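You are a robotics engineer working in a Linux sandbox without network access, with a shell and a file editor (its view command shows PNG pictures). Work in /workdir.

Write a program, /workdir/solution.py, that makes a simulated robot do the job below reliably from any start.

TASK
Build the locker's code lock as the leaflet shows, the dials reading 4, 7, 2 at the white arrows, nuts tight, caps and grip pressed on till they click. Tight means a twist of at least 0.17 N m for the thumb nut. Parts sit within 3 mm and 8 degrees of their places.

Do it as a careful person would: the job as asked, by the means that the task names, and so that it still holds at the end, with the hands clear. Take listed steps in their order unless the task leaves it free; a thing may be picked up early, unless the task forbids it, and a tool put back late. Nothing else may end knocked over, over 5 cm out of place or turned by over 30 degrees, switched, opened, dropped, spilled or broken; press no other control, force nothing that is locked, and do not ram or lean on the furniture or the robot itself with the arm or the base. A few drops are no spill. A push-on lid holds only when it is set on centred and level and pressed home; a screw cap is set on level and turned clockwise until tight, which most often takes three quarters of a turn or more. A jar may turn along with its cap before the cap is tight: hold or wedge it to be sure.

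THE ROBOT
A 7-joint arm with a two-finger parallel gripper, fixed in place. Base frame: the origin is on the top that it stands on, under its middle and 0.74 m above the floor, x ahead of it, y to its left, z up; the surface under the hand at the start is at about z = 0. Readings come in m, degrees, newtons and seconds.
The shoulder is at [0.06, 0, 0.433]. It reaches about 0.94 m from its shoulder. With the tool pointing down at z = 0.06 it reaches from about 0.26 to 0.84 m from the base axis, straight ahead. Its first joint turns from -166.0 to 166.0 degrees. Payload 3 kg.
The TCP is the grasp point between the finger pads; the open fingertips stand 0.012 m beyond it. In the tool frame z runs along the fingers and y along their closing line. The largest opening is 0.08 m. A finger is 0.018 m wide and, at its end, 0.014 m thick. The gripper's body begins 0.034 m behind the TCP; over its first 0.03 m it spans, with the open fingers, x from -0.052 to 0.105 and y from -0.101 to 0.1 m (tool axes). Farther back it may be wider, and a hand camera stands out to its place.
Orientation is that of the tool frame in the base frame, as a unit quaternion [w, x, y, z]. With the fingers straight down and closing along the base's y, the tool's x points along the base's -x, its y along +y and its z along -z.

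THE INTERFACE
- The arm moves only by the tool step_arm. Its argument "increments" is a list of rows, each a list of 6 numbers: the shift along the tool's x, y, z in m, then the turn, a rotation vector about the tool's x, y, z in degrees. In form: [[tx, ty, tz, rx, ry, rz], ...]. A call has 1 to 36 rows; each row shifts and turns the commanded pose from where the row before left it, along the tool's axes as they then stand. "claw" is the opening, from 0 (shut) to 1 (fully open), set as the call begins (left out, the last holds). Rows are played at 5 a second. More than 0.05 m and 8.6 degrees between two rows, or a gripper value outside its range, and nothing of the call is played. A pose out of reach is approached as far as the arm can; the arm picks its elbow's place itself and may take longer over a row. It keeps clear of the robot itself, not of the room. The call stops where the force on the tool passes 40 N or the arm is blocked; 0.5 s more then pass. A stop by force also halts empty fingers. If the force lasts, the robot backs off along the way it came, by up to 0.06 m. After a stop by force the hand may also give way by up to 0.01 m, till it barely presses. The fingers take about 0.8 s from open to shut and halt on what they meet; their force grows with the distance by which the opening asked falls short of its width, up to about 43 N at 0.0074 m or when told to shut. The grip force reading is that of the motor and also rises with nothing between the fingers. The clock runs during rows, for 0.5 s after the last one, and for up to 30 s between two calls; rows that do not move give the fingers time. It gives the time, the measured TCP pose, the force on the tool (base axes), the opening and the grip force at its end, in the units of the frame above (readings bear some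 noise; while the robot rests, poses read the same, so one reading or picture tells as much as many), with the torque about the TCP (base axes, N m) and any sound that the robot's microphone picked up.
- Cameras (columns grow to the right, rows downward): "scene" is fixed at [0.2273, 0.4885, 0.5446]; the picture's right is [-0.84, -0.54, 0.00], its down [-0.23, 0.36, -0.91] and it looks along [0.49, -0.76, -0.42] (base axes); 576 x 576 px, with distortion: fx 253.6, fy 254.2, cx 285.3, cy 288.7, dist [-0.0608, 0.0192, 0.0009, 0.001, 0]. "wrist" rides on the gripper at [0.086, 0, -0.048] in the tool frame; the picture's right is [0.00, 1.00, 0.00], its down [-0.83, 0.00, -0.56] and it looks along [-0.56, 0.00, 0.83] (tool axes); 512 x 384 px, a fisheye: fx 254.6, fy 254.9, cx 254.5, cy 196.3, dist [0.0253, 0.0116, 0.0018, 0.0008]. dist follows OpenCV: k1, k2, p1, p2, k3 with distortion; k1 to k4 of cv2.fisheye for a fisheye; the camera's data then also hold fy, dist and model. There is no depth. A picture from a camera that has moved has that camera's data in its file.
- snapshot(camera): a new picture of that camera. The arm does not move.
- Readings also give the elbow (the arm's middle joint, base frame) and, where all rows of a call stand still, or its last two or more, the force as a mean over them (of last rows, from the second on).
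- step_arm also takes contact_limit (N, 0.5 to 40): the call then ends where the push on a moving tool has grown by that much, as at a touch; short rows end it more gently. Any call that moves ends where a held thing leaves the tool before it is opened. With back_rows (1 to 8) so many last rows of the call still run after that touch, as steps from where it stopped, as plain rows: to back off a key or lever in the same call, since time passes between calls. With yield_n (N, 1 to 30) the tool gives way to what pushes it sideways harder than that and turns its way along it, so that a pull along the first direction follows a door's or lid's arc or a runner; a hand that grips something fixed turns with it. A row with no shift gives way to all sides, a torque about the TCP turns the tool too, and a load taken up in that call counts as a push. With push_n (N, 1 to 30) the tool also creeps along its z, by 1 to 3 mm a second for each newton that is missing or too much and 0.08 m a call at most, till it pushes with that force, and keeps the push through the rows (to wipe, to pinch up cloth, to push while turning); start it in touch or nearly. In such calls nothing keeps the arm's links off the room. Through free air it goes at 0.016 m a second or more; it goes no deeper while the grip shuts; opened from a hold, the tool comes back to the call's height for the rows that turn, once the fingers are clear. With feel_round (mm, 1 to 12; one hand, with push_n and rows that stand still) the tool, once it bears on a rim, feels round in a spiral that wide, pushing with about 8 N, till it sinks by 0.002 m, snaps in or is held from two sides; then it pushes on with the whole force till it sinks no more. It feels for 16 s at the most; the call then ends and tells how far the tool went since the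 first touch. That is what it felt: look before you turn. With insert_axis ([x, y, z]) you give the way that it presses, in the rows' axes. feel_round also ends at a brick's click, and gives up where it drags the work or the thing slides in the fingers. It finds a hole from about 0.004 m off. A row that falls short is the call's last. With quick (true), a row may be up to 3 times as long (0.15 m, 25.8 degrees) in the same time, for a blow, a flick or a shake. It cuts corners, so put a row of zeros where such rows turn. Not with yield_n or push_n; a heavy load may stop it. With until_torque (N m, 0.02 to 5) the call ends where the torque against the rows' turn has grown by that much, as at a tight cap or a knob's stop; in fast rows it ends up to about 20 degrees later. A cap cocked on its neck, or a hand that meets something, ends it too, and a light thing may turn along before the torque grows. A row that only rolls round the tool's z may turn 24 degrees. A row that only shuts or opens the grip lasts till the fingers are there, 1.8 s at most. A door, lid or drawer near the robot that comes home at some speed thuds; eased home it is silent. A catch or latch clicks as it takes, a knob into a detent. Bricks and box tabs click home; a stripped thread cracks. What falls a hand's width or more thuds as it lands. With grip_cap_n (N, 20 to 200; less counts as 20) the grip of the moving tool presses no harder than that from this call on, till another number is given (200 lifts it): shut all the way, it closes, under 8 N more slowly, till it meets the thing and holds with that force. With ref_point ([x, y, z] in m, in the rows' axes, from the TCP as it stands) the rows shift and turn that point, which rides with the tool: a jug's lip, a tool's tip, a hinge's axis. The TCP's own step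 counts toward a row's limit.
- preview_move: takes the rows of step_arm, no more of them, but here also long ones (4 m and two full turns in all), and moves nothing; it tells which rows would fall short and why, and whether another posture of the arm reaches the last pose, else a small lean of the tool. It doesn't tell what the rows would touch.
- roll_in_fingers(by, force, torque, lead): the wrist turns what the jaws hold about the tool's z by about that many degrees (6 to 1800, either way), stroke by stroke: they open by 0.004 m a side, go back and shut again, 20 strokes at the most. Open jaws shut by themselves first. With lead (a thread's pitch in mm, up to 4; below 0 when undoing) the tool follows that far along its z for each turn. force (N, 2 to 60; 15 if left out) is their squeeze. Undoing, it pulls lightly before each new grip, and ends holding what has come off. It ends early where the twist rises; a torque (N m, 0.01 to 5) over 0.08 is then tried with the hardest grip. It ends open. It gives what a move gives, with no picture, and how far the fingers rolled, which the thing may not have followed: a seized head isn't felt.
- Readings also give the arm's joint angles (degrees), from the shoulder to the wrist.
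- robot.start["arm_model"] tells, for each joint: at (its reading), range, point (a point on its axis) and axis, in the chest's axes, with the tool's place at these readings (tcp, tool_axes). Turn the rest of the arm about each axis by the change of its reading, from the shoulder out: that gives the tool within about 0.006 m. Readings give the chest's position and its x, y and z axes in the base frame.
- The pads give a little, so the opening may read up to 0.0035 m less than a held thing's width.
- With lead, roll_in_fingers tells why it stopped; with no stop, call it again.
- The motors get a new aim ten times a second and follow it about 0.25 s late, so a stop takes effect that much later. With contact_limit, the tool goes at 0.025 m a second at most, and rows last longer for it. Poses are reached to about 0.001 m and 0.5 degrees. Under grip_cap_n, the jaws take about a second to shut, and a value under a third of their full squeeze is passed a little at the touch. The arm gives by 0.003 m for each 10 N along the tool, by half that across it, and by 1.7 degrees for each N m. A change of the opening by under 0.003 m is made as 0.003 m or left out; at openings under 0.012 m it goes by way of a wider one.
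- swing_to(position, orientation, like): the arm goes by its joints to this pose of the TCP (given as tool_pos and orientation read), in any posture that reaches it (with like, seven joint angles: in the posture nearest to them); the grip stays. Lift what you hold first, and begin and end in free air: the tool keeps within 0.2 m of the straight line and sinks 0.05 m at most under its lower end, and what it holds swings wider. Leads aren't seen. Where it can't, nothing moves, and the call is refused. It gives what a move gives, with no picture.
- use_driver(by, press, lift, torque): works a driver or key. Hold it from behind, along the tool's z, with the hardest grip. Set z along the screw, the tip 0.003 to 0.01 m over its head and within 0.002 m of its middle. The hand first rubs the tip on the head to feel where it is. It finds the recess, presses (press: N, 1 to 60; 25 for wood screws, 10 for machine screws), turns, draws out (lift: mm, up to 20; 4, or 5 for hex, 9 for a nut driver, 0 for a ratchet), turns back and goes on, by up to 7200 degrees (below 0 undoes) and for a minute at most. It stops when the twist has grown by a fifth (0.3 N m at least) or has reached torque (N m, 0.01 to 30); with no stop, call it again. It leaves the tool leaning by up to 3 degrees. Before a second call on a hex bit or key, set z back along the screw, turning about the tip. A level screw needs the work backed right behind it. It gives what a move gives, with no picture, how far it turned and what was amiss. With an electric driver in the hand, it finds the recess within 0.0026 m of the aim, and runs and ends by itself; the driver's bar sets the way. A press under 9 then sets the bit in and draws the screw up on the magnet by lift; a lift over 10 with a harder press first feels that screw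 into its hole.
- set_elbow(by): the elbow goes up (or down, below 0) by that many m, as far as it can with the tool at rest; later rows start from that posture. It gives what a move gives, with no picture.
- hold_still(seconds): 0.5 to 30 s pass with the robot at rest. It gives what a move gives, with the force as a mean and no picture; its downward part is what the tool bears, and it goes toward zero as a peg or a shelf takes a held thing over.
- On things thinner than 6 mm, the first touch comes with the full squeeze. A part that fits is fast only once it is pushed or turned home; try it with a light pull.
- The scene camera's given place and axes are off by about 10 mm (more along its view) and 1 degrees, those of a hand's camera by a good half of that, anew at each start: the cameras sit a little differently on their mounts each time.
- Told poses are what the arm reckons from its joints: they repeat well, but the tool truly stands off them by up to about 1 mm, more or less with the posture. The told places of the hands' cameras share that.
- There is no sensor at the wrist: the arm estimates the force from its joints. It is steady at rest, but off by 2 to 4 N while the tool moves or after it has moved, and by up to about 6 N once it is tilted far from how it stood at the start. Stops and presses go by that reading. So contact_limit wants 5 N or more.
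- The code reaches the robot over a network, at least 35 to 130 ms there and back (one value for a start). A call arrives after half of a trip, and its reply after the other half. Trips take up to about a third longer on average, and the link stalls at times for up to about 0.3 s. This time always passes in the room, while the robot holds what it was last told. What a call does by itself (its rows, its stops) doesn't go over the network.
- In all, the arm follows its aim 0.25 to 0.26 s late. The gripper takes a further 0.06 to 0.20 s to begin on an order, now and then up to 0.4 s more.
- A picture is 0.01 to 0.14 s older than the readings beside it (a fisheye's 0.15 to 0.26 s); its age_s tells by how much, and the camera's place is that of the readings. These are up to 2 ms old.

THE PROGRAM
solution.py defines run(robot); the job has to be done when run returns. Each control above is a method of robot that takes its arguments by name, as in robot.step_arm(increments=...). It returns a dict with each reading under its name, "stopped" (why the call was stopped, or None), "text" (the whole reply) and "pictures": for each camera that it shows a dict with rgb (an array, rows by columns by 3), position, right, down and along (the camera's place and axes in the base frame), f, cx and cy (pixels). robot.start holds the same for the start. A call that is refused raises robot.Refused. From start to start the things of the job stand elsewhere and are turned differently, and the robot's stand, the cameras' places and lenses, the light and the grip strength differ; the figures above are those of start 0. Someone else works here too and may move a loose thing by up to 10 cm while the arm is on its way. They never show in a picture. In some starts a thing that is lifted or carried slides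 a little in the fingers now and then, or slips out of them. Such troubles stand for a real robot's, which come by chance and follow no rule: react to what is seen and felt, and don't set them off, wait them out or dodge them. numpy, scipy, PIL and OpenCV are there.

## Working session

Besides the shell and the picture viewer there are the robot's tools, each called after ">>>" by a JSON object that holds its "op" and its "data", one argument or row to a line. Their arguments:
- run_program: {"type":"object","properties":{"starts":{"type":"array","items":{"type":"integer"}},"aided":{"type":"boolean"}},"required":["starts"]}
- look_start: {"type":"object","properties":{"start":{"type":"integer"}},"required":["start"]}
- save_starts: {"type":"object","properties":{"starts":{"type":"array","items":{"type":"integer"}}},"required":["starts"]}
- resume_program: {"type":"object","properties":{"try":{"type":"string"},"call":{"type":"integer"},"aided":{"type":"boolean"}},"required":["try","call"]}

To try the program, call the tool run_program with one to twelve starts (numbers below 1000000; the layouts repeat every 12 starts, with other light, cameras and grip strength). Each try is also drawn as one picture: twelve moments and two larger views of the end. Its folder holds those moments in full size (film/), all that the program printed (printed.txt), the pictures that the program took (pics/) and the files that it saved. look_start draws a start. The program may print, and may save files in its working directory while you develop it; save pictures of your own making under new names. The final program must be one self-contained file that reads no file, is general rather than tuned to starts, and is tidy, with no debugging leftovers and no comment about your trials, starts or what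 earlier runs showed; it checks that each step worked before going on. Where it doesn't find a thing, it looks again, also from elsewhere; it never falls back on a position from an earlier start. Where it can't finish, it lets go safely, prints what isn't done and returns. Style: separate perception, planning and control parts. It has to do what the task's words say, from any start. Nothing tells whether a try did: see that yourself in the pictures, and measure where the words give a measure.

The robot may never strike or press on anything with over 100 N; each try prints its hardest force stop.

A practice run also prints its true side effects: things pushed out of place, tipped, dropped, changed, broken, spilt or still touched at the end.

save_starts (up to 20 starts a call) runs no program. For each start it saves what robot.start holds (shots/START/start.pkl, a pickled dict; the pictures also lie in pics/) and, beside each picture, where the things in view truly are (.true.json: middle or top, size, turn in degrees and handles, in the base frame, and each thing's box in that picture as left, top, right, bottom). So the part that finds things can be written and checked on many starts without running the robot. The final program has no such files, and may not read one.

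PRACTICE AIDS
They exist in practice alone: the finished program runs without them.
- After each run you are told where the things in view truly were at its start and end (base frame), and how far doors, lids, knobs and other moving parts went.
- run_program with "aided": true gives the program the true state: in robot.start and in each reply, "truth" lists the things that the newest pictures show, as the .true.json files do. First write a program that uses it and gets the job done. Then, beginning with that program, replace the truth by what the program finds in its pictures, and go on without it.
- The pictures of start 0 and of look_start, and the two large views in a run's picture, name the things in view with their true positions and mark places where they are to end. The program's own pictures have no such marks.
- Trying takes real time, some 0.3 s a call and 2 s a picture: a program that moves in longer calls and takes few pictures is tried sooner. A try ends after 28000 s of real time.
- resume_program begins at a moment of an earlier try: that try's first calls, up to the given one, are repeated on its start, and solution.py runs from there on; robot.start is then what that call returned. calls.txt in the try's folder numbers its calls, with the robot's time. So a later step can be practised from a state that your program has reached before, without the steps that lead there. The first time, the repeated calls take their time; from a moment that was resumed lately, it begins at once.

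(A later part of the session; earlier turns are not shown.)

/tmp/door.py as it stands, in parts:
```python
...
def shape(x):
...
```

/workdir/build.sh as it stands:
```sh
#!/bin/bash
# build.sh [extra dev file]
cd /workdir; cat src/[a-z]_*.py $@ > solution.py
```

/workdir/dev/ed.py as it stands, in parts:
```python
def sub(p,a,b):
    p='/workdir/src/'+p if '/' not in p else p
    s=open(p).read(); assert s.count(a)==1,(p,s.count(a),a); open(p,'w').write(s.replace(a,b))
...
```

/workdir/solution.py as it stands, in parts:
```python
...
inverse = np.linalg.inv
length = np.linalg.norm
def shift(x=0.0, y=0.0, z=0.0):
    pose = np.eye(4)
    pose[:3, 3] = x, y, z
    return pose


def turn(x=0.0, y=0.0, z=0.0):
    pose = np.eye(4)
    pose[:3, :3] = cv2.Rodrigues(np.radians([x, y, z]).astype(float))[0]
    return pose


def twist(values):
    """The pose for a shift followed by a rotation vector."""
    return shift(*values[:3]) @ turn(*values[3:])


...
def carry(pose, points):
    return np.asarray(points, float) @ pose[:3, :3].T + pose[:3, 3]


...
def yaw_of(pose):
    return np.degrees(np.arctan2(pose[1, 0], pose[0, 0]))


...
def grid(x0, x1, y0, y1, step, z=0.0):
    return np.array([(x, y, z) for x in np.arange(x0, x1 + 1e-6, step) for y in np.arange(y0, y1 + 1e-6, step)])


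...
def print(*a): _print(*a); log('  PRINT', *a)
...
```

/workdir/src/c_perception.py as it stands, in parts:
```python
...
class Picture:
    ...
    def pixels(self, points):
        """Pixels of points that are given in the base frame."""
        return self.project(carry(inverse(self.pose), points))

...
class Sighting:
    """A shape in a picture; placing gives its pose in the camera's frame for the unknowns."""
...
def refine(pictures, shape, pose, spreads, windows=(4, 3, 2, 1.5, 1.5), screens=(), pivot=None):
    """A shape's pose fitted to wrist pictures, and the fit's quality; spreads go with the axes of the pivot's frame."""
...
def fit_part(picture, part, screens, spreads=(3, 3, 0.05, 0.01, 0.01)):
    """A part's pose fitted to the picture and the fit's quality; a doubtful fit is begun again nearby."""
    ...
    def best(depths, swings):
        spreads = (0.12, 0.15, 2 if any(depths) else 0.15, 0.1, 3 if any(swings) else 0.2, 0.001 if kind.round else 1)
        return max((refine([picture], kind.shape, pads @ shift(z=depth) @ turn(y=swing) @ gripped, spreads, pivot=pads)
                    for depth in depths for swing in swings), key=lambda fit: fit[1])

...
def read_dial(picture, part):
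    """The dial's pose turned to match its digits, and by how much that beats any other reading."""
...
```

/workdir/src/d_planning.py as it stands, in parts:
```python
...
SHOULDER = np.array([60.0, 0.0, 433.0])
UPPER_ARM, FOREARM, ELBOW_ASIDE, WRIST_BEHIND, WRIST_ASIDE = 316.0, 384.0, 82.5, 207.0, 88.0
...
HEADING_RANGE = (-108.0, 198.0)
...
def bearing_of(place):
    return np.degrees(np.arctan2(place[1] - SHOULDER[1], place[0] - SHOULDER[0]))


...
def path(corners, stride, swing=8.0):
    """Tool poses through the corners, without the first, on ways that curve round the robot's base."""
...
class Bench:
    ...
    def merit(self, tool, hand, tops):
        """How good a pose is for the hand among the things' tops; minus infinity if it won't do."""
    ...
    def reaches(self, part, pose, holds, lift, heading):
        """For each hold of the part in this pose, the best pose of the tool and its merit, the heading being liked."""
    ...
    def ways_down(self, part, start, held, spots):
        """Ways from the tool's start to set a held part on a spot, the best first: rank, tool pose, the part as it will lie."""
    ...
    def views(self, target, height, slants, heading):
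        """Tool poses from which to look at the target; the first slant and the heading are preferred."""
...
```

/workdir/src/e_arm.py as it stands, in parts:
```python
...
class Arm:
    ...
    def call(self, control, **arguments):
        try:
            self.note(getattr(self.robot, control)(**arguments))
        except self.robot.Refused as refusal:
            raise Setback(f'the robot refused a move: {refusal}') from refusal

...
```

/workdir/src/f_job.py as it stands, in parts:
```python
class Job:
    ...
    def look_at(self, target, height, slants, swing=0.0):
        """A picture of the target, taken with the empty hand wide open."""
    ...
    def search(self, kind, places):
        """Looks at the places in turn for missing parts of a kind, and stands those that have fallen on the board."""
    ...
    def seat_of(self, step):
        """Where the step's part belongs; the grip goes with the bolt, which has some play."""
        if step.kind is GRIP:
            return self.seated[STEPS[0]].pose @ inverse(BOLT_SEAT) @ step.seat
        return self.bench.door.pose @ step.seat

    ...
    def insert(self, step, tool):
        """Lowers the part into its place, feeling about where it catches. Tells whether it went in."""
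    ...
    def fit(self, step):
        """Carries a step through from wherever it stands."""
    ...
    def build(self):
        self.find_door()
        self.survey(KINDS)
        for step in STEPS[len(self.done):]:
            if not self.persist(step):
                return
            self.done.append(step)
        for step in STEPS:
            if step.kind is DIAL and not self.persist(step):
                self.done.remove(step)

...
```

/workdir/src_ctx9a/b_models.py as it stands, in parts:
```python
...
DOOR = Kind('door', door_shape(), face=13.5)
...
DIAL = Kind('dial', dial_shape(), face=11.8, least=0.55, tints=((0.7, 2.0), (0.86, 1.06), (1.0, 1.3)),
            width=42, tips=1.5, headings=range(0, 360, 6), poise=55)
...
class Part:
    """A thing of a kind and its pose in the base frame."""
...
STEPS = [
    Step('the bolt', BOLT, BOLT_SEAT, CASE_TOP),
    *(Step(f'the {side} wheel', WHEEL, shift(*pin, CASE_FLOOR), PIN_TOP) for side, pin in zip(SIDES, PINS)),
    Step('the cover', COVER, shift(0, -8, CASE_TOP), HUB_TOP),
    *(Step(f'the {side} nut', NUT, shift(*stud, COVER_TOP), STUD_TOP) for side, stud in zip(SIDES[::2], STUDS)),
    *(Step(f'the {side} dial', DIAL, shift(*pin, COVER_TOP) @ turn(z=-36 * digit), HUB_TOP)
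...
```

```bash
cd /workdir && cp -r src src_ctx10a && ./build.sh && awk 'length>120 {print FILENAME":"FNR": "length}' src/*.py | wc -l && for f in src/*.py; do awk -v f=$f 'length>120 {print f":"FNR":"$0}' $f; done; cat dev/ed.py; cat dev/log.py
```

```text
34
src/b_models.py:63:        slot = carry(turn(z=36 * digit), [(x, y, 11.8) for x, y in ((-1.6, -7.3), (-1.6, -9.9), (1.6, -9.9), (1.6, -7.3))])
src/c_perception.py:25:            ends = np.stack([self.pixels(carry(pose, points + side * shape.spacing * tangents)) for side in (-0.5, 0.5)], 1)
src/c_perception.py:84:        """For each pixel of the image or a plan of it, a vector at twice the angle across its edge, as long as that is clear."""
src/c_perception.py:177:    sightings = [Sighting(picture, shape, lambda values, seen=inverse(picture.pose) @ pivot: seen @ twist(values) @ in_pivot,
src/c_perception.py:280:    """A part's pose and the fit's quality in a slanted picture, which tells its height; a long part may lie on battens or not."""
src/c_perception.py:295:    pose, quality = max((refine([picture], post, bolt @ shift(y=slide), (1, 1.5, 0.01, 0.001, 0.001, 0.001), screens=screens)
src/c_perception.py:313:            pose, quality = max((pose, quality), best(range(0, 16, 3), swings), key=lambda fit: fit[1] + 0.08 * (fit[0] is pose))
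src/c_perception.py:321:    outlines = [(pose, carry(pose, kind.shape.points[edges]), kind.shape.tangents[edges] @ pose[:3, :3].T) for pose in poses]
src/c_perception.py:357:        fits = [(part, *fit_part(picture, Part(DIAL, read_dial(picture, part)[0]) if part.kind is DIAL else part, screens))
src/c_perception.py:398:        offsets = np.array(list(itertools.product(range(-20, 21, 5), range(-12, 13, 4), (-2, 0, 2)))) @ [sight, along, across]
src/c_perception.py:409:    pose, quality = refine(pictures, part.kind.shape, part.pose, (4, 4, 3, 10, 10, 10), windows, screens, shift(*part.middle))
src/c_perception.py:422:    """A part of a kind that lies anyhow, on or beside the others, as hinted or in a box of the board's frame; or None."""
src/c_perception.py:509:    for windows, with_fingers, height_spread in (((14, 11, 9, 7, 5, 4, 3), False, 0.01), ((9, 7, 6, 5, 4, 3), True, 0.05),
src/d_planning.py:69:    return (shift(*SHOULDER) @ turn(z=joints[0]) @ turn(y=joints[1]) @ turn(z=joints[2]) @ shift(ELBOW_ASIDE, 0, UPPER_ARM)
src/d_planning.py:190:    """How near the hand comes to the things' tops or a fallen part's hull, sinking and then sliding in along the fingers."""
src/d_planning.py:204:    shifts = [shift(*carry(ahead, (x, y, 0))) @ tool for x, y in ((1.3, 0), (-1.3, 0), (0, 1.2), (0, -1.2), (2.5, 0), (-2.5, 0))]
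src/d_planning.py:291:                for hold, (merit, tool) in zip(holds, self.reaches(part, part.pose, holds, 25, heading)) if np.isfinite(merit)]
src/d_planning.py:295:        ends = self.reaches(part, goal, [hold for _, hold, _ in takes], 35, bearing_of(goal[:3, 3]) + np.mean(HEADING_RANGE))
src/d_planning.py:320:                    rated.append((min(gap, room) / 15 + min(edge, 30) / 30 - awkward / 30 - length(place - part.place) / 150, pose))
src/d_planning.py:343:        others = sorted((other for other in self.loose if other is not part), key=lambda other: length(other.place - part.place))
src/d_planning.py:353:        """Ways from the tool's start to set a held part on a spot, the best first: rank, tool pose, the part as it will lie."""
src/d_planning.py:360:                                    (rank, tool, Part(part.kind, spot @ landing))) for spot, tool in itertools.islice(free, 36)])
src/d_planning.py:363:        """The ways to take a fallen part, the most promising first: the rank of its best release, tool pose and opening."""
src/d_planning.py:387:            for rank, down, landed in itertools.islice(self.ways_down(part, up, inverse(up) @ part.pose, spots), 0, 36, 2):
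src/d_planning.py:411:                rated.append((self.merit(tool, hand, tops) - lean / 30 - abs(slant - slants[0]) / 6 - abs(swing) / 200, tool))
src/e_arm.py:49:            self.call('step_arm', increments=[(step / (1000, 1000, 1000, 1, 1, 1)).tolist() for step in steps], **options)
src/e_arm.py:76:            self.call('swing_to', position=(tool[:3, 3] / 1000).tolist(), orientation=[w, x, y, z], like=joints.tolist())
src/f_job.py:74:                     for view in self.bench.views(carry(door, (x, 0, 20)), 170, (22, 14, 35), yaw_of(door) + heading)[:1]]
src/f_job.py:123:        pictures = [self.look_at(part.middle, 170 if kind.long else 125, (32, 24, 40, 14), swing) for swing in (0, 120, 120)]
src/f_job.py:150:        self.search(kind, sorted(carry(bench.board, grid(-375, 375, -160, 140, 150)), key=lambda place: length(place - start)))
src/f_job.py:159:            found = next((other for other in bench.loose if other.kind is kind and length(other.place - part.place) < 15), None)
src/f_job.py:177:        pose, quality = refine([picture], DOOR.shape, bench.door.pose, (0.4, 0.4, 0.15, 0.05, 0.05, 0.2), (7, 5, 4, 3, 2, 1.5, 1.5),
src/f_job.py:293:        """Takes a part for the step, first shifting it or a neighbour if need be. Returns the tool's pose at the seat."""
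src/f_job.py:464:        pose, quality = max((fit_part(picture, Part(kind, shift(z=lift) @ self.seat_of(step)), bench.screens(part), spreads)
def sub(p,a,b):
    p='/workdir/src/'+p if '/' not in p else p
    s=open(p).read(); assert s.count(a)==1,(p,s.count(a),a); open(p,'w').write(s.replace(a,b))
def between(p,a,b,new):
    p='/workdir/src/'+p if '/' not in p else p
    s=open(p).read(); i=s.index(a); j=len(s) if b is None else s.index(b,i+1); open(p,'w').write(s[:i]+new+s[j:])


# ---------------------------------------------------------------- dev hooks
import pickle, os, time, traceback
LOG = open('log.txt', 'w')
def fmt(v): return ' '.join('%.1f' % x for x in np.ravel(v))
_print = print
def log(*a): _print(*a, file=LOG, flush=True)
def print(*a): _print(*a); log('  PRINT', *a)
N = {'pic': 0, 'call': 0, 'time': 0}
_look = Eyes.look
def look(self, tool, opening):
    p = _look(self, tool, opening); N['call'] += 1; N['pic'] += 1
    import sys
    f = sys._getframe(2); name = f.f_code.co_name
    if name in ('look_at', 'hover'): name = f.f_back.f_code.co_name
    pickle.dump({'data': p.data, 'opening': p.opening, 'tool': p.tool, 'pose': p.pose}, open('p%d.pkl' % N['pic'], 'wb'))
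    log('  pic', N['pic'], name, 'c%d' % N['call'], 'J', ' '.join('%.0f' % j for j in N.get('J', ())))
    return p
Eyes.look = look
_note = Arm.note
def note(self, reply):
    _note(self, reply); self.reply = reply; N['call'] += 1; N['time'] = reply['time']; N['J'] = reply['joint angles']
    heard = [l for l in reply['text'].splitlines() if l.startswith('heard')]
    if heard or (self.stopped and 'changed by as much' not in self.stopped): log('    !! t%.0f' % N['time'], self.stopped, heard, 'op %.1f' % self.opening, 'at', fmt(self.pose[:3, 3]))
Arm.note = note
def tl(T): return '%s h%.0f(rel %.0f) lean %.0f' % (fmt(T[:3, 3]), heading_of(T), heading_of(T) - bearing_of(T[:3, 3]), lean_of(T))
_travel = Arm.travel
def travel(self, *goals, **o):
    b = self.pose; jb = self.reply.get('joint angles')
    try: _travel(self, *goals, **o)
    except Setback as e:
        log('    TRAVEL', e, 'from', tl(b), jb, 'to', tl(goals[-1]), 'at', tl(self.pose), self.reply['text'][:600].replace('\n', ' | ')); raise
Arm.travel = travel
_fit_held = fit_held
def fit_held(picture, kind, held):
    T, q = _fit_held(picture, kind, held); log('    held', fmt(held[:3, 3]), 'change', fmt(untwist(T @ inverse(held))), 'q %.2f' % q); return T, q
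_sink = Arm.sink
def sink(self, goal, limit):
    r = _sink(self, goal, limit); log('    sink', limit, 'err', fmt(self.pose[:3, 3] - goal[:3, 3]), 'F', fmt(self.reply['wrist_force']), 'stop' if self.stopped else ''); return r
Arm.sink = sink
_push = Arm.push
def push(self, force, **o):
    b = self.pose; _push(self, force, **o); log('    push', force, o, fmt(self.pose[:3, 3] - b[:3, 3]), 'F', fmt(self.reply['wrist_force']))
Arm.push = push
_refine = refine
def refine(picture, shape, pose, spreads, windows=(4, 3, 2, 1.5, 1.5), screens=(), pivot=None):
    import sys
    T, q = _refine(picture, shape, pose, spreads, windows, screens, pivot)
    name = sys._getframe(1).f_code.co_name
    if name.startswith('see_'):
        pv = pose if pivot is None else pivot
        log('   ', name, fmt(untwist(inverse(pv) @ T @ inverse(pose) @ pv)), 'q %.2f' % q)
    return T, q
_fit_part = fit_part
def fit_part(picture, part, *a, **k):
    import sys
    T, q = _fit_part(picture, part, *a, **k)
    name = sys._getframe(1).f_code.co_name
    if name == '<genexpr>': name = sys._getframe(2).f_code.co_name
    if name not in ('spot_parts', 'orient', '<listcomp>'): log('    fit', name, fmt(untwist(inverse(part.pose) @ T)), 'q %.2f' % q)
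    return T, q
_orient = orient
def orient(picture, part, screens):
    T = _orient(picture, part, screens); log('    orient', T is not None and fmt(untwist(inverse(part.pose) @ T))); return T
_update = Bench.update
def update(self, seen, judged):
    old = list(self.loose); _update(self, seen, judged)
    def d(p): return '%s(%s)' % (p.kind.name, ' '.join('%.0f' % v for v in carry(inverse(self.board), p.place)))
    def diff(A, B): return [d(p) for p in A if not any(o.kind is p.kind and length(o.place - p.place) < 6 for o in B)]
    if diff(old, self.loose) or diff(self.loose, old): log('    gone', diff(old, self.loose), 'new', diff(self.loose, old))
Bench.update = update
ALL = {k.name: k for k in (*KINDS, DOOR)}
def pack(ps): return [(p.kind.name if p.kind.name in ALL else ('b' if p.kind is BATTENS[BOLT] else 'c'), p.pose) for p in ps]
def unpack(ps): return [Part({**ALL, 'b': BATTENS[BOLT], 'c': BATTENS[COVER]}[n], T) for n, T in ps]
_fit = Job.fit
def fit(self, step):
    b = self.bench; i = STEPS.index(step)
    if not os.path.exists('state%d.pkl' % i):
        pickle.dump((self.eyes.mounts, self.eyes.correction, b.board, b.door.pose, pack(b.loose), pack(b.built), pack(b.battens.values())), open('state%d.pkl' % i, 'wb'))
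    log('STEP', i, step.name, 'call~%d t %.1f' % (N['call'], N['time']))
    try: _fit(self, step)
    except Setback as e:
        log('  SETBACK', e); raise
Job.fit = fit
_post = fit_post
def fit_post(picture, bolt, screens):
    T = _post(picture, bolt, screens); log('    post', fmt(untwist(inverse(bolt) @ T))); return T
_roll = Arm.roll
RL = []
def roll(self, angle, pace):
    _roll(self, angle, pace)
    if angle > 0: RL.append('%.1f/%.2f' % (self.opening, self.torque))
    else: log('    rolls', ' '.join(RL), 'at', fmt(self.pose[:3, 3]), 'J', ' '.join('%.0f' % j for j in self.joints)); RL.clear()
Arm.roll = roll
_facing = facing
def facing(wheel, bolt):
    T = _facing(wheel, bolt); log('    facing %.1f' % wrap(yaw_of(T) - yaw_of(wheel))); return T
_trim = Job.trim
def trim(self, step): log('    TRIM'); _trim(self, step)
Job.trim = trim
_aside = Job.set_aside
def set_aside(self, part): log('    ASIDE', part.kind.name); return _aside(self, part)
Job.set_aside = set_aside
_wayup = Bench.way_up
def way_up(self, part):
    w = _wayup(self, part); log('    WAYUP', part.kind.name, fmt(carry(inverse(self.board), part.middle)), 'tilt %.0f' % tilt_of(part.pose), w and 'o%.0f %s -> %s tilt %.0f' % (w[0], tl(w[1]), tl(w[2]), tilt_of(w[2] @ inverse(w[1]) @ part.pose))); return w
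Bench.way_up = way_up
_fallen = spot_fallen
def spot_fallen(pictures, kind, board, *a):
    p = _fallen(pictures, kind, board, *a); log('    FALLEN', kind.name, len(pictures), p and '%s tilt %.0f q %.2f' % (fmt(carry(inverse(board), p.middle)), tilt_of(p.pose), fit_fallen(pictures, p, a[1])[1])); return p
_swing = Arm.swing
def swing(self, goal):
    j = self.joints; _swing(self, goal)
    if abs(j[[2, 4]]).max() > 60 or self.skew > 15 or self.off(goal) > 3: log('    SWING from', fmt(j), 'to', fmt(self.joints), 'off %.1f' % self.off(goal))
Arm.swing = swing
_run = run
def run(robot):
    if os.path.exists('/workdir/dev/resume.txt') and robot.start['time'] > 0:
        f = open('/workdir/dev/resume.txt').read().strip(); i = int(f.split('state')[-1].split('.')[0])
        def find_door(self):
            self.eyes.mounts, self.eyes.correction, board, door, loose, built, battens = pickle.load(open(f, 'rb'))
            b = self.bench = Bench(board); b.door.pose = door; b.loose, b.built, b.battens = unpack(loose), unpack(built), {(BOLT if p.kind is BATTENS[BOLT] else COVER): p for p in unpack(battens)}
            self.done = STEPS[:i]; self.seated = dict(zip(STEPS, b.built)); self.fast = {s for s in self.done if s.kind.round}
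        Job.find_door = find_door
    try: _run(robot)
    except Exception:
        log(traceback.format_exc()); print('CRASH', traceback.format_exc()[-300:])
```

```bash
cd /workdir && cat > /tmp/wrap.py <<'EOF'
import sys; sys.path.insert(0,'/workdir/dev')
from ed import sub
sub('b_models.py','''        slot = carry(turn(z=36 * digit), [(x, y, 11.8) for x, y in ((-1.6, -7.3), (-1.6, -9.9), (1.6, -9.9), (1.6, -7.3))])
''','''        slot = carry(turn(z=36 * digit),
                     [(x, y, 11.8) for x, y in ((-1.6, -7.3), (-1.6, -9.9), (1.6, -9.9), (1.6, -7.3))])
''')
P='c_perception.py'
sub(P,'''            ends = np.stack([self.pixels(carry(pose, points + side * shape.spacing * tangents)) for side in (-0.5, 0.5)], 1)
''','''            ends = np.stack([self.pixels(carry(pose, points + side * shape.spacing * tangents))
                             for side in (-0.5, 0.5)], 1)
''')
sub(P,'"""For each pixel of the image or a plan of it, a vector at twice the angle across its edge, as long as that is clear."""',
 '"""For each pixel of the image or a plan of it: a vector at twice its edge\'s angle, the longer the clearer."""')
sub(P,'''    sightings = [Sighting(picture, shape, lambda values, seen=inverse(picture.pose) @ pivot: seen @ twist(values) @ in_pivot,
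''','''    sightings = [Sighting(picture, shape,
                          lambda values, seen=inverse(picture.pose) @ pivot: seen @ twist(values) @ in_pivot,
''')
sub(P,'''    """A part's pose and the fit's quality in a slanted picture, which tells its height; a long part may lie on battens or not."""''',
'''    """A part's pose, height included, and the fit's quality in a slanted picture. A long part may lie on battens."""''')
sub(P,'''    pose, quality = max((refine([picture], post, bolt @ shift(y=slide), (1, 1.5, 0.01, 0.001, 0.001, 0.001), screens=screens)
                         for slide in (-2, 0, 2)), key=lambda fit: fit[1])
''','''    pose, quality = max((refine([picture], post, bolt @ shift(y=slide), (1, 1.5, 0.01, 0.001, 0.001, 0.001),
                                screens=screens) for slide in (-2, 0, 2)), key=lambda fit: fit[1])
''')
sub(P,'''            pose, quality = max((pose, quality), best(range(0, 16, 3), swings), key=lambda fit: fit[1] + 0.08 * (fit[0] is pose))
''','''            pose, quality = max((pose, quality), best(range(0, 16, 3), swings),
                                key=lambda fit: fit[1] + 0.08 * (fit[0] is pose))
''')
sub(P,'''    outlines = [(pose, carry(pose, kind.shape.points[edges]), kind.shape.tangents[edges] @ pose[:3, :3].T) for pose in poses]
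''','''    outlines = [(pose, carry(pose, kind.shape.points[edges]), kind.shape.tangents[edges] @ pose[:3, :3].T)
                for pose in poses]
''')
sub(P,'''        fits = [(part, *fit_part(picture, Part(DIAL, read_dial(picture, part)[0]) if part.kind is DIAL else part, screens))
                for part in (*known, *guesses) if part.kind in group]
''','''        fits = [(part, *fit_part(picture, Part(DIAL, read_dial(picture, part)[0]) if part.kind is DIAL else part,
                                 screens)) for part in (*known, *guesses) if part.kind in group]
''')
sub(P,'''        offsets = np.array(list(itertools.product(range(-20, 21, 5), range(-12, 13, 4), (-2, 0, 2)))) @ [sight, along, across]
''','''        offsets = (np.array(list(itertools.product(range(-20, 21, 5), range(-12, 13, 4), (-2, 0, 2))))
                   @ [sight, along, across])
''')
sub(P,'''    pose, quality = refine(pictures, part.kind.shape, part.pose, (4, 4, 3, 10, 10, 10), windows, screens, shift(*part.middle))
''','''    pose, quality = refine(pictures, part.kind.shape, part.pose, (4, 4, 3, 10, 10, 10), windows, screens,
                           shift(*part.middle))
''')
sub(P,'''"""A part of a kind that lies anyhow, on or beside the others, as hinted or in a box of the board's frame; or None."""''',
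'''"""A part of a kind lying anyhow, on or beside the others, as hinted or in a box of the board's frame; or None."""''')
sub(P,'''    for windows, with_fingers, height_spread in (((14, 11, 9, 7, 5, 4, 3), False, 0.01), ((9, 7, 6, 5, 4, 3), True, 0.05),
                                                 ((3, 2, 1.5, 1.5), True, 5)):
''','''    for windows, with_fingers, height_spread in (((14, 11, 9, 7, 5, 4, 3), False, 0.01),
                                                 ((9, 7, 6, 5, 4, 3), True, 0.05), ((3, 2, 1.5, 1.5), True, 5)):
''')
D='d_planning.py'
sub(D,'''    return (shift(*SHOULDER) @ turn(z=joints[0]) @ turn(y=joints[1]) @ turn(z=joints[2]) @ shift(ELBOW_ASIDE, 0, UPPER_ARM)
            @ turn(y=joints[3]) @ shift(-ELBOW_ASIDE, 0, FOREARM) @ turn(z=joints[4]) @ turn(y=joints[5])
            @ shift(-WRIST_ASIDE, 0, WRIST_BEHIND) @ turn(z=joints[6]))
''','''    return (shift(*SHOULDER) @ turn(z=joints[0]) @ turn(y=joints[1]) @ turn(z=joints[2])
            @ shift(ELBOW_ASIDE, 0, UPPER_ARM) @ turn(y=joints[3]) @ shift(-ELBOW_ASIDE, 0, FOREARM)
            @ turn(z=joints[4]) @ turn(y=joints[5]) @ shift(-WRIST_ASIDE, 0, WRIST_BEHIND) @ turn(z=joints[6]))
''')
sub(D,'''"""How near the hand comes to the things' tops or a fallen part's hull, sinking and then sliding in along the fingers."""''',
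'''"""How near the hand comes to the things' tops or a fallen part's hull as it sinks and then slides in."""''')
sub(D,'''    shifts = [shift(*carry(ahead, (x, y, 0))) @ tool for x, y in ((1.3, 0), (-1.3, 0), (0, 1.2), (0, -1.2), (2.5, 0), (-2.5, 0))]
''','''    shifts = [shift(*carry(ahead, (x, y, 0))) @ tool
              for x, y in ((1.3, 0), (-1.3, 0), (0, 1.2), (0, -1.2), (2.5, 0), (-2.5, 0))]
''')
sub(D,'''                for hold, (merit, tool) in zip(holds, self.reaches(part, part.pose, holds, 25, heading)) if np.isfinite(merit)]
''','''                for hold, (merit, tool) in zip(holds, self.reaches(part, part.pose, holds, 25, heading))
                if np.isfinite(merit)]
''')
sub(D,'''        ends = self.reaches(part, goal, [hold for _, hold, _ in takes], 35, bearing_of(goal[:3, 3]) + np.mean(HEADING_RANGE))
''','''        ends = self.reaches(part, goal, [hold for _, hold, _ in takes], 35,
                            bearing_of(goal[:3, 3]) + np.mean(HEADING_RANGE))
''')
sub(D,'''                    rated.append((min(gap, room) / 15 + min(edge, 30) / 30 - awkward / 30 - length(place - part.place) / 150, pose))
''','''                    rated.append((min(gap, room) / 15 + min(edge, 30) / 30 - awkward / 30
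                                  - length(place - part.place) / 150, pose))
''')
sub(D,'''        others = sorted((other for other in self.loose if other is not part), key=lambda other: length(other.place - part.place))
''','''        others = sorted((other for other in self.loose if other is not part),
                        key=lambda other: length(other.place - part.place))
''')
sub(D,'''"""Ways from the tool's start to set a held part on a spot, the best first: rank, tool pose, the part as it will lie."""''',
'''"""Ways from the tool's start to set a held part on a spot, the best first: rank, tool pose, landed part."""''')
sub(D,'''                                    (rank, tool, Part(part.kind, spot @ landing))) for spot, tool in itertools.islice(free, 36)])
''','''                                    (rank, tool, Part(part.kind, spot @ landing)))
                                   for spot, tool in itertools.islice(free, 36)])
''')
sub(D,'''"""The ways to take a fallen part, the most promising first: the rank of its best release, tool pose and opening."""''',
'''"""The ways to take a fallen part, the best first: the rank of its best release, tool pose and opening."""''')
sub(D,'''            for rank, down, landed in itertools.islice(self.ways_down(part, up, inverse(up) @ part.pose, spots), 0, 36, 2):
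''','''            for rank, down, landed in itertools.islice(self.ways_down(part, up, inverse(up) @ part.pose, spots),
                                                       0, 36, 2):
''')
sub(D,'''                rated.append((self.merit(tool, hand, tops) - lean / 30 - abs(slant - slants[0]) / 6 - abs(swing) / 200, tool))
''','''                rated.append((self.merit(tool, hand, tops) - lean / 30 - abs(slant - slants[0]) / 6
                              - abs(swing) / 200, tool))
''')
A='e_arm.py'
sub(A,'''            self.call('step_arm', increments=[(step / (1000, 1000, 1000, 1, 1, 1)).tolist() for step in steps], **options)
''','''            self.call('step_arm', increments=[(step / (1000, 1000, 1000, 1, 1, 1)).tolist() for step in steps],
                      **options)
''')
sub(A,'''            self.call('swing_to', position=(tool[:3, 3] / 1000).tolist(), orientation=[w, x, y, z], like=joints.tolist())
''','''            self.call('swing_to', position=(tool[:3, 3] / 1000).tolist(), orientation=[w, x, y, z],
                      like=joints.tolist())
''')
J='f_job.py'
sub(J,'''                     for view in self.bench.views(carry(door, (x, 0, 20)), 170, (22, 14, 35), yaw_of(door) + heading)[:1]]
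''','''                     for view in self.bench.views(carry(door, (x, 0, 20)), 170, (22, 14, 35),
                                                  yaw_of(door) + heading)[:1]]
''')
sub(J,'''        pictures = [self.look_at(part.middle, 170 if kind.long else 125, (32, 24, 40, 14), swing) for swing in (0, 120, 120)]
''','''        pictures = [self.look_at(part.middle, 170 if kind.long else 125, (32, 24, 40, 14), swing)
                    for swing in (0, 120, 120)]
''')
sub(J,'''        self.search(kind, sorted(carry(bench.board, grid(-375, 375, -160, 140, 150)), key=lambda place: length(place - start)))
''','''        self.search(kind, sorted(carry(bench.board, grid(-375, 375, -160, 140, 150)),
                                 key=lambda place: length(place - start)))
''')
sub(J,'''            found = next((other for other in bench.loose if other.kind is kind and length(other.place - part.place) < 15), None)
''','''            found = next((other for other in bench.loose
                          if other.kind is kind and length(other.place - part.place) < 15), None)
''')
sub(J,'''        pose, quality = refine([picture], DOOR.shape, bench.door.pose, (0.4, 0.4, 0.15, 0.05, 0.05, 0.2), (7, 5, 4, 3, 2, 1.5, 1.5),
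                               bench.screens(bench.door) + list(screens), bench.door.pose @ seat)
''','''        pose, quality = refine([picture], DOOR.shape, bench.door.pose, (0.4, 0.4, 0.15, 0.05, 0.05, 0.2),
                               (7, 5, 4, 3, 2, 1.5, 1.5), bench.screens(bench.door) + list(screens),
                               bench.door.pose @ seat)
''')
sub(J,'''"""Takes a part for the step, first shifting it or a neighbour if need be. Returns the tool's pose at the seat."""''',
'''"""Takes a part for the step, shifting it or a neighbour if need be. Returns the tool's pose at the seat."""''')
sub(J,'''        pose, quality = max((fit_part(picture, Part(kind, shift(z=lift) @ self.seat_of(step)), bench.screens(part), spreads)
                             for lift in {0, kind.proud / 2, kind.proud}), key=lambda fit: fit[1])
''','''        pose, quality = max((fit_part(picture, Part(kind, shift(z=lift) @ self.seat_of(step)), bench.screens(part),
                                      spreads)
                             for lift in {0, kind.proud / 2, kind.proud}), key=lambda fit: fit[1])
''')
sub(J,"        for step in STEPS[len(self.done):]:\n","        for step in STEPS:\n")
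EOF
python3 /tmp/wrap.py && ./build.sh && awk 'length>120' solution.py | wc -l && python3 - <<'EOF'
import ast,glob,difflib
def norm(d):
    t=ast.parse(''.join(open(f).read() for f in sorted(glob.glob(d+'/[a-z]_*.py'))))
    for n in ast.walk(t):
        if isinstance(n,(ast.FunctionDef,ast.ClassDef,ast.Module)) and ast.get_docstring(n): n.body=n.body[1:] or [ast.Pass()]
    return ast.unparse(t).splitlines()
print('\n'.join(difflib.unified_diff(norm('/workdir/src_ctx10a'),norm('/workdir/src'),lineterm='',n=0)))
EOF
python3 -c "import solution" && grep -n -i -E "pickle|open\(|truth|debug|trial " solution.py; wc solution.py
```

```text
0
--- 
+++ 
@@ -1819 +1819 @@
-        for step in STEPS[len(self.done):]:
+        for step in STEPS:
2034:            for trial in wiggles(kind, deep, self.held, left < step.rise - 1.4):
  2279  13671 113338 solution.py
```

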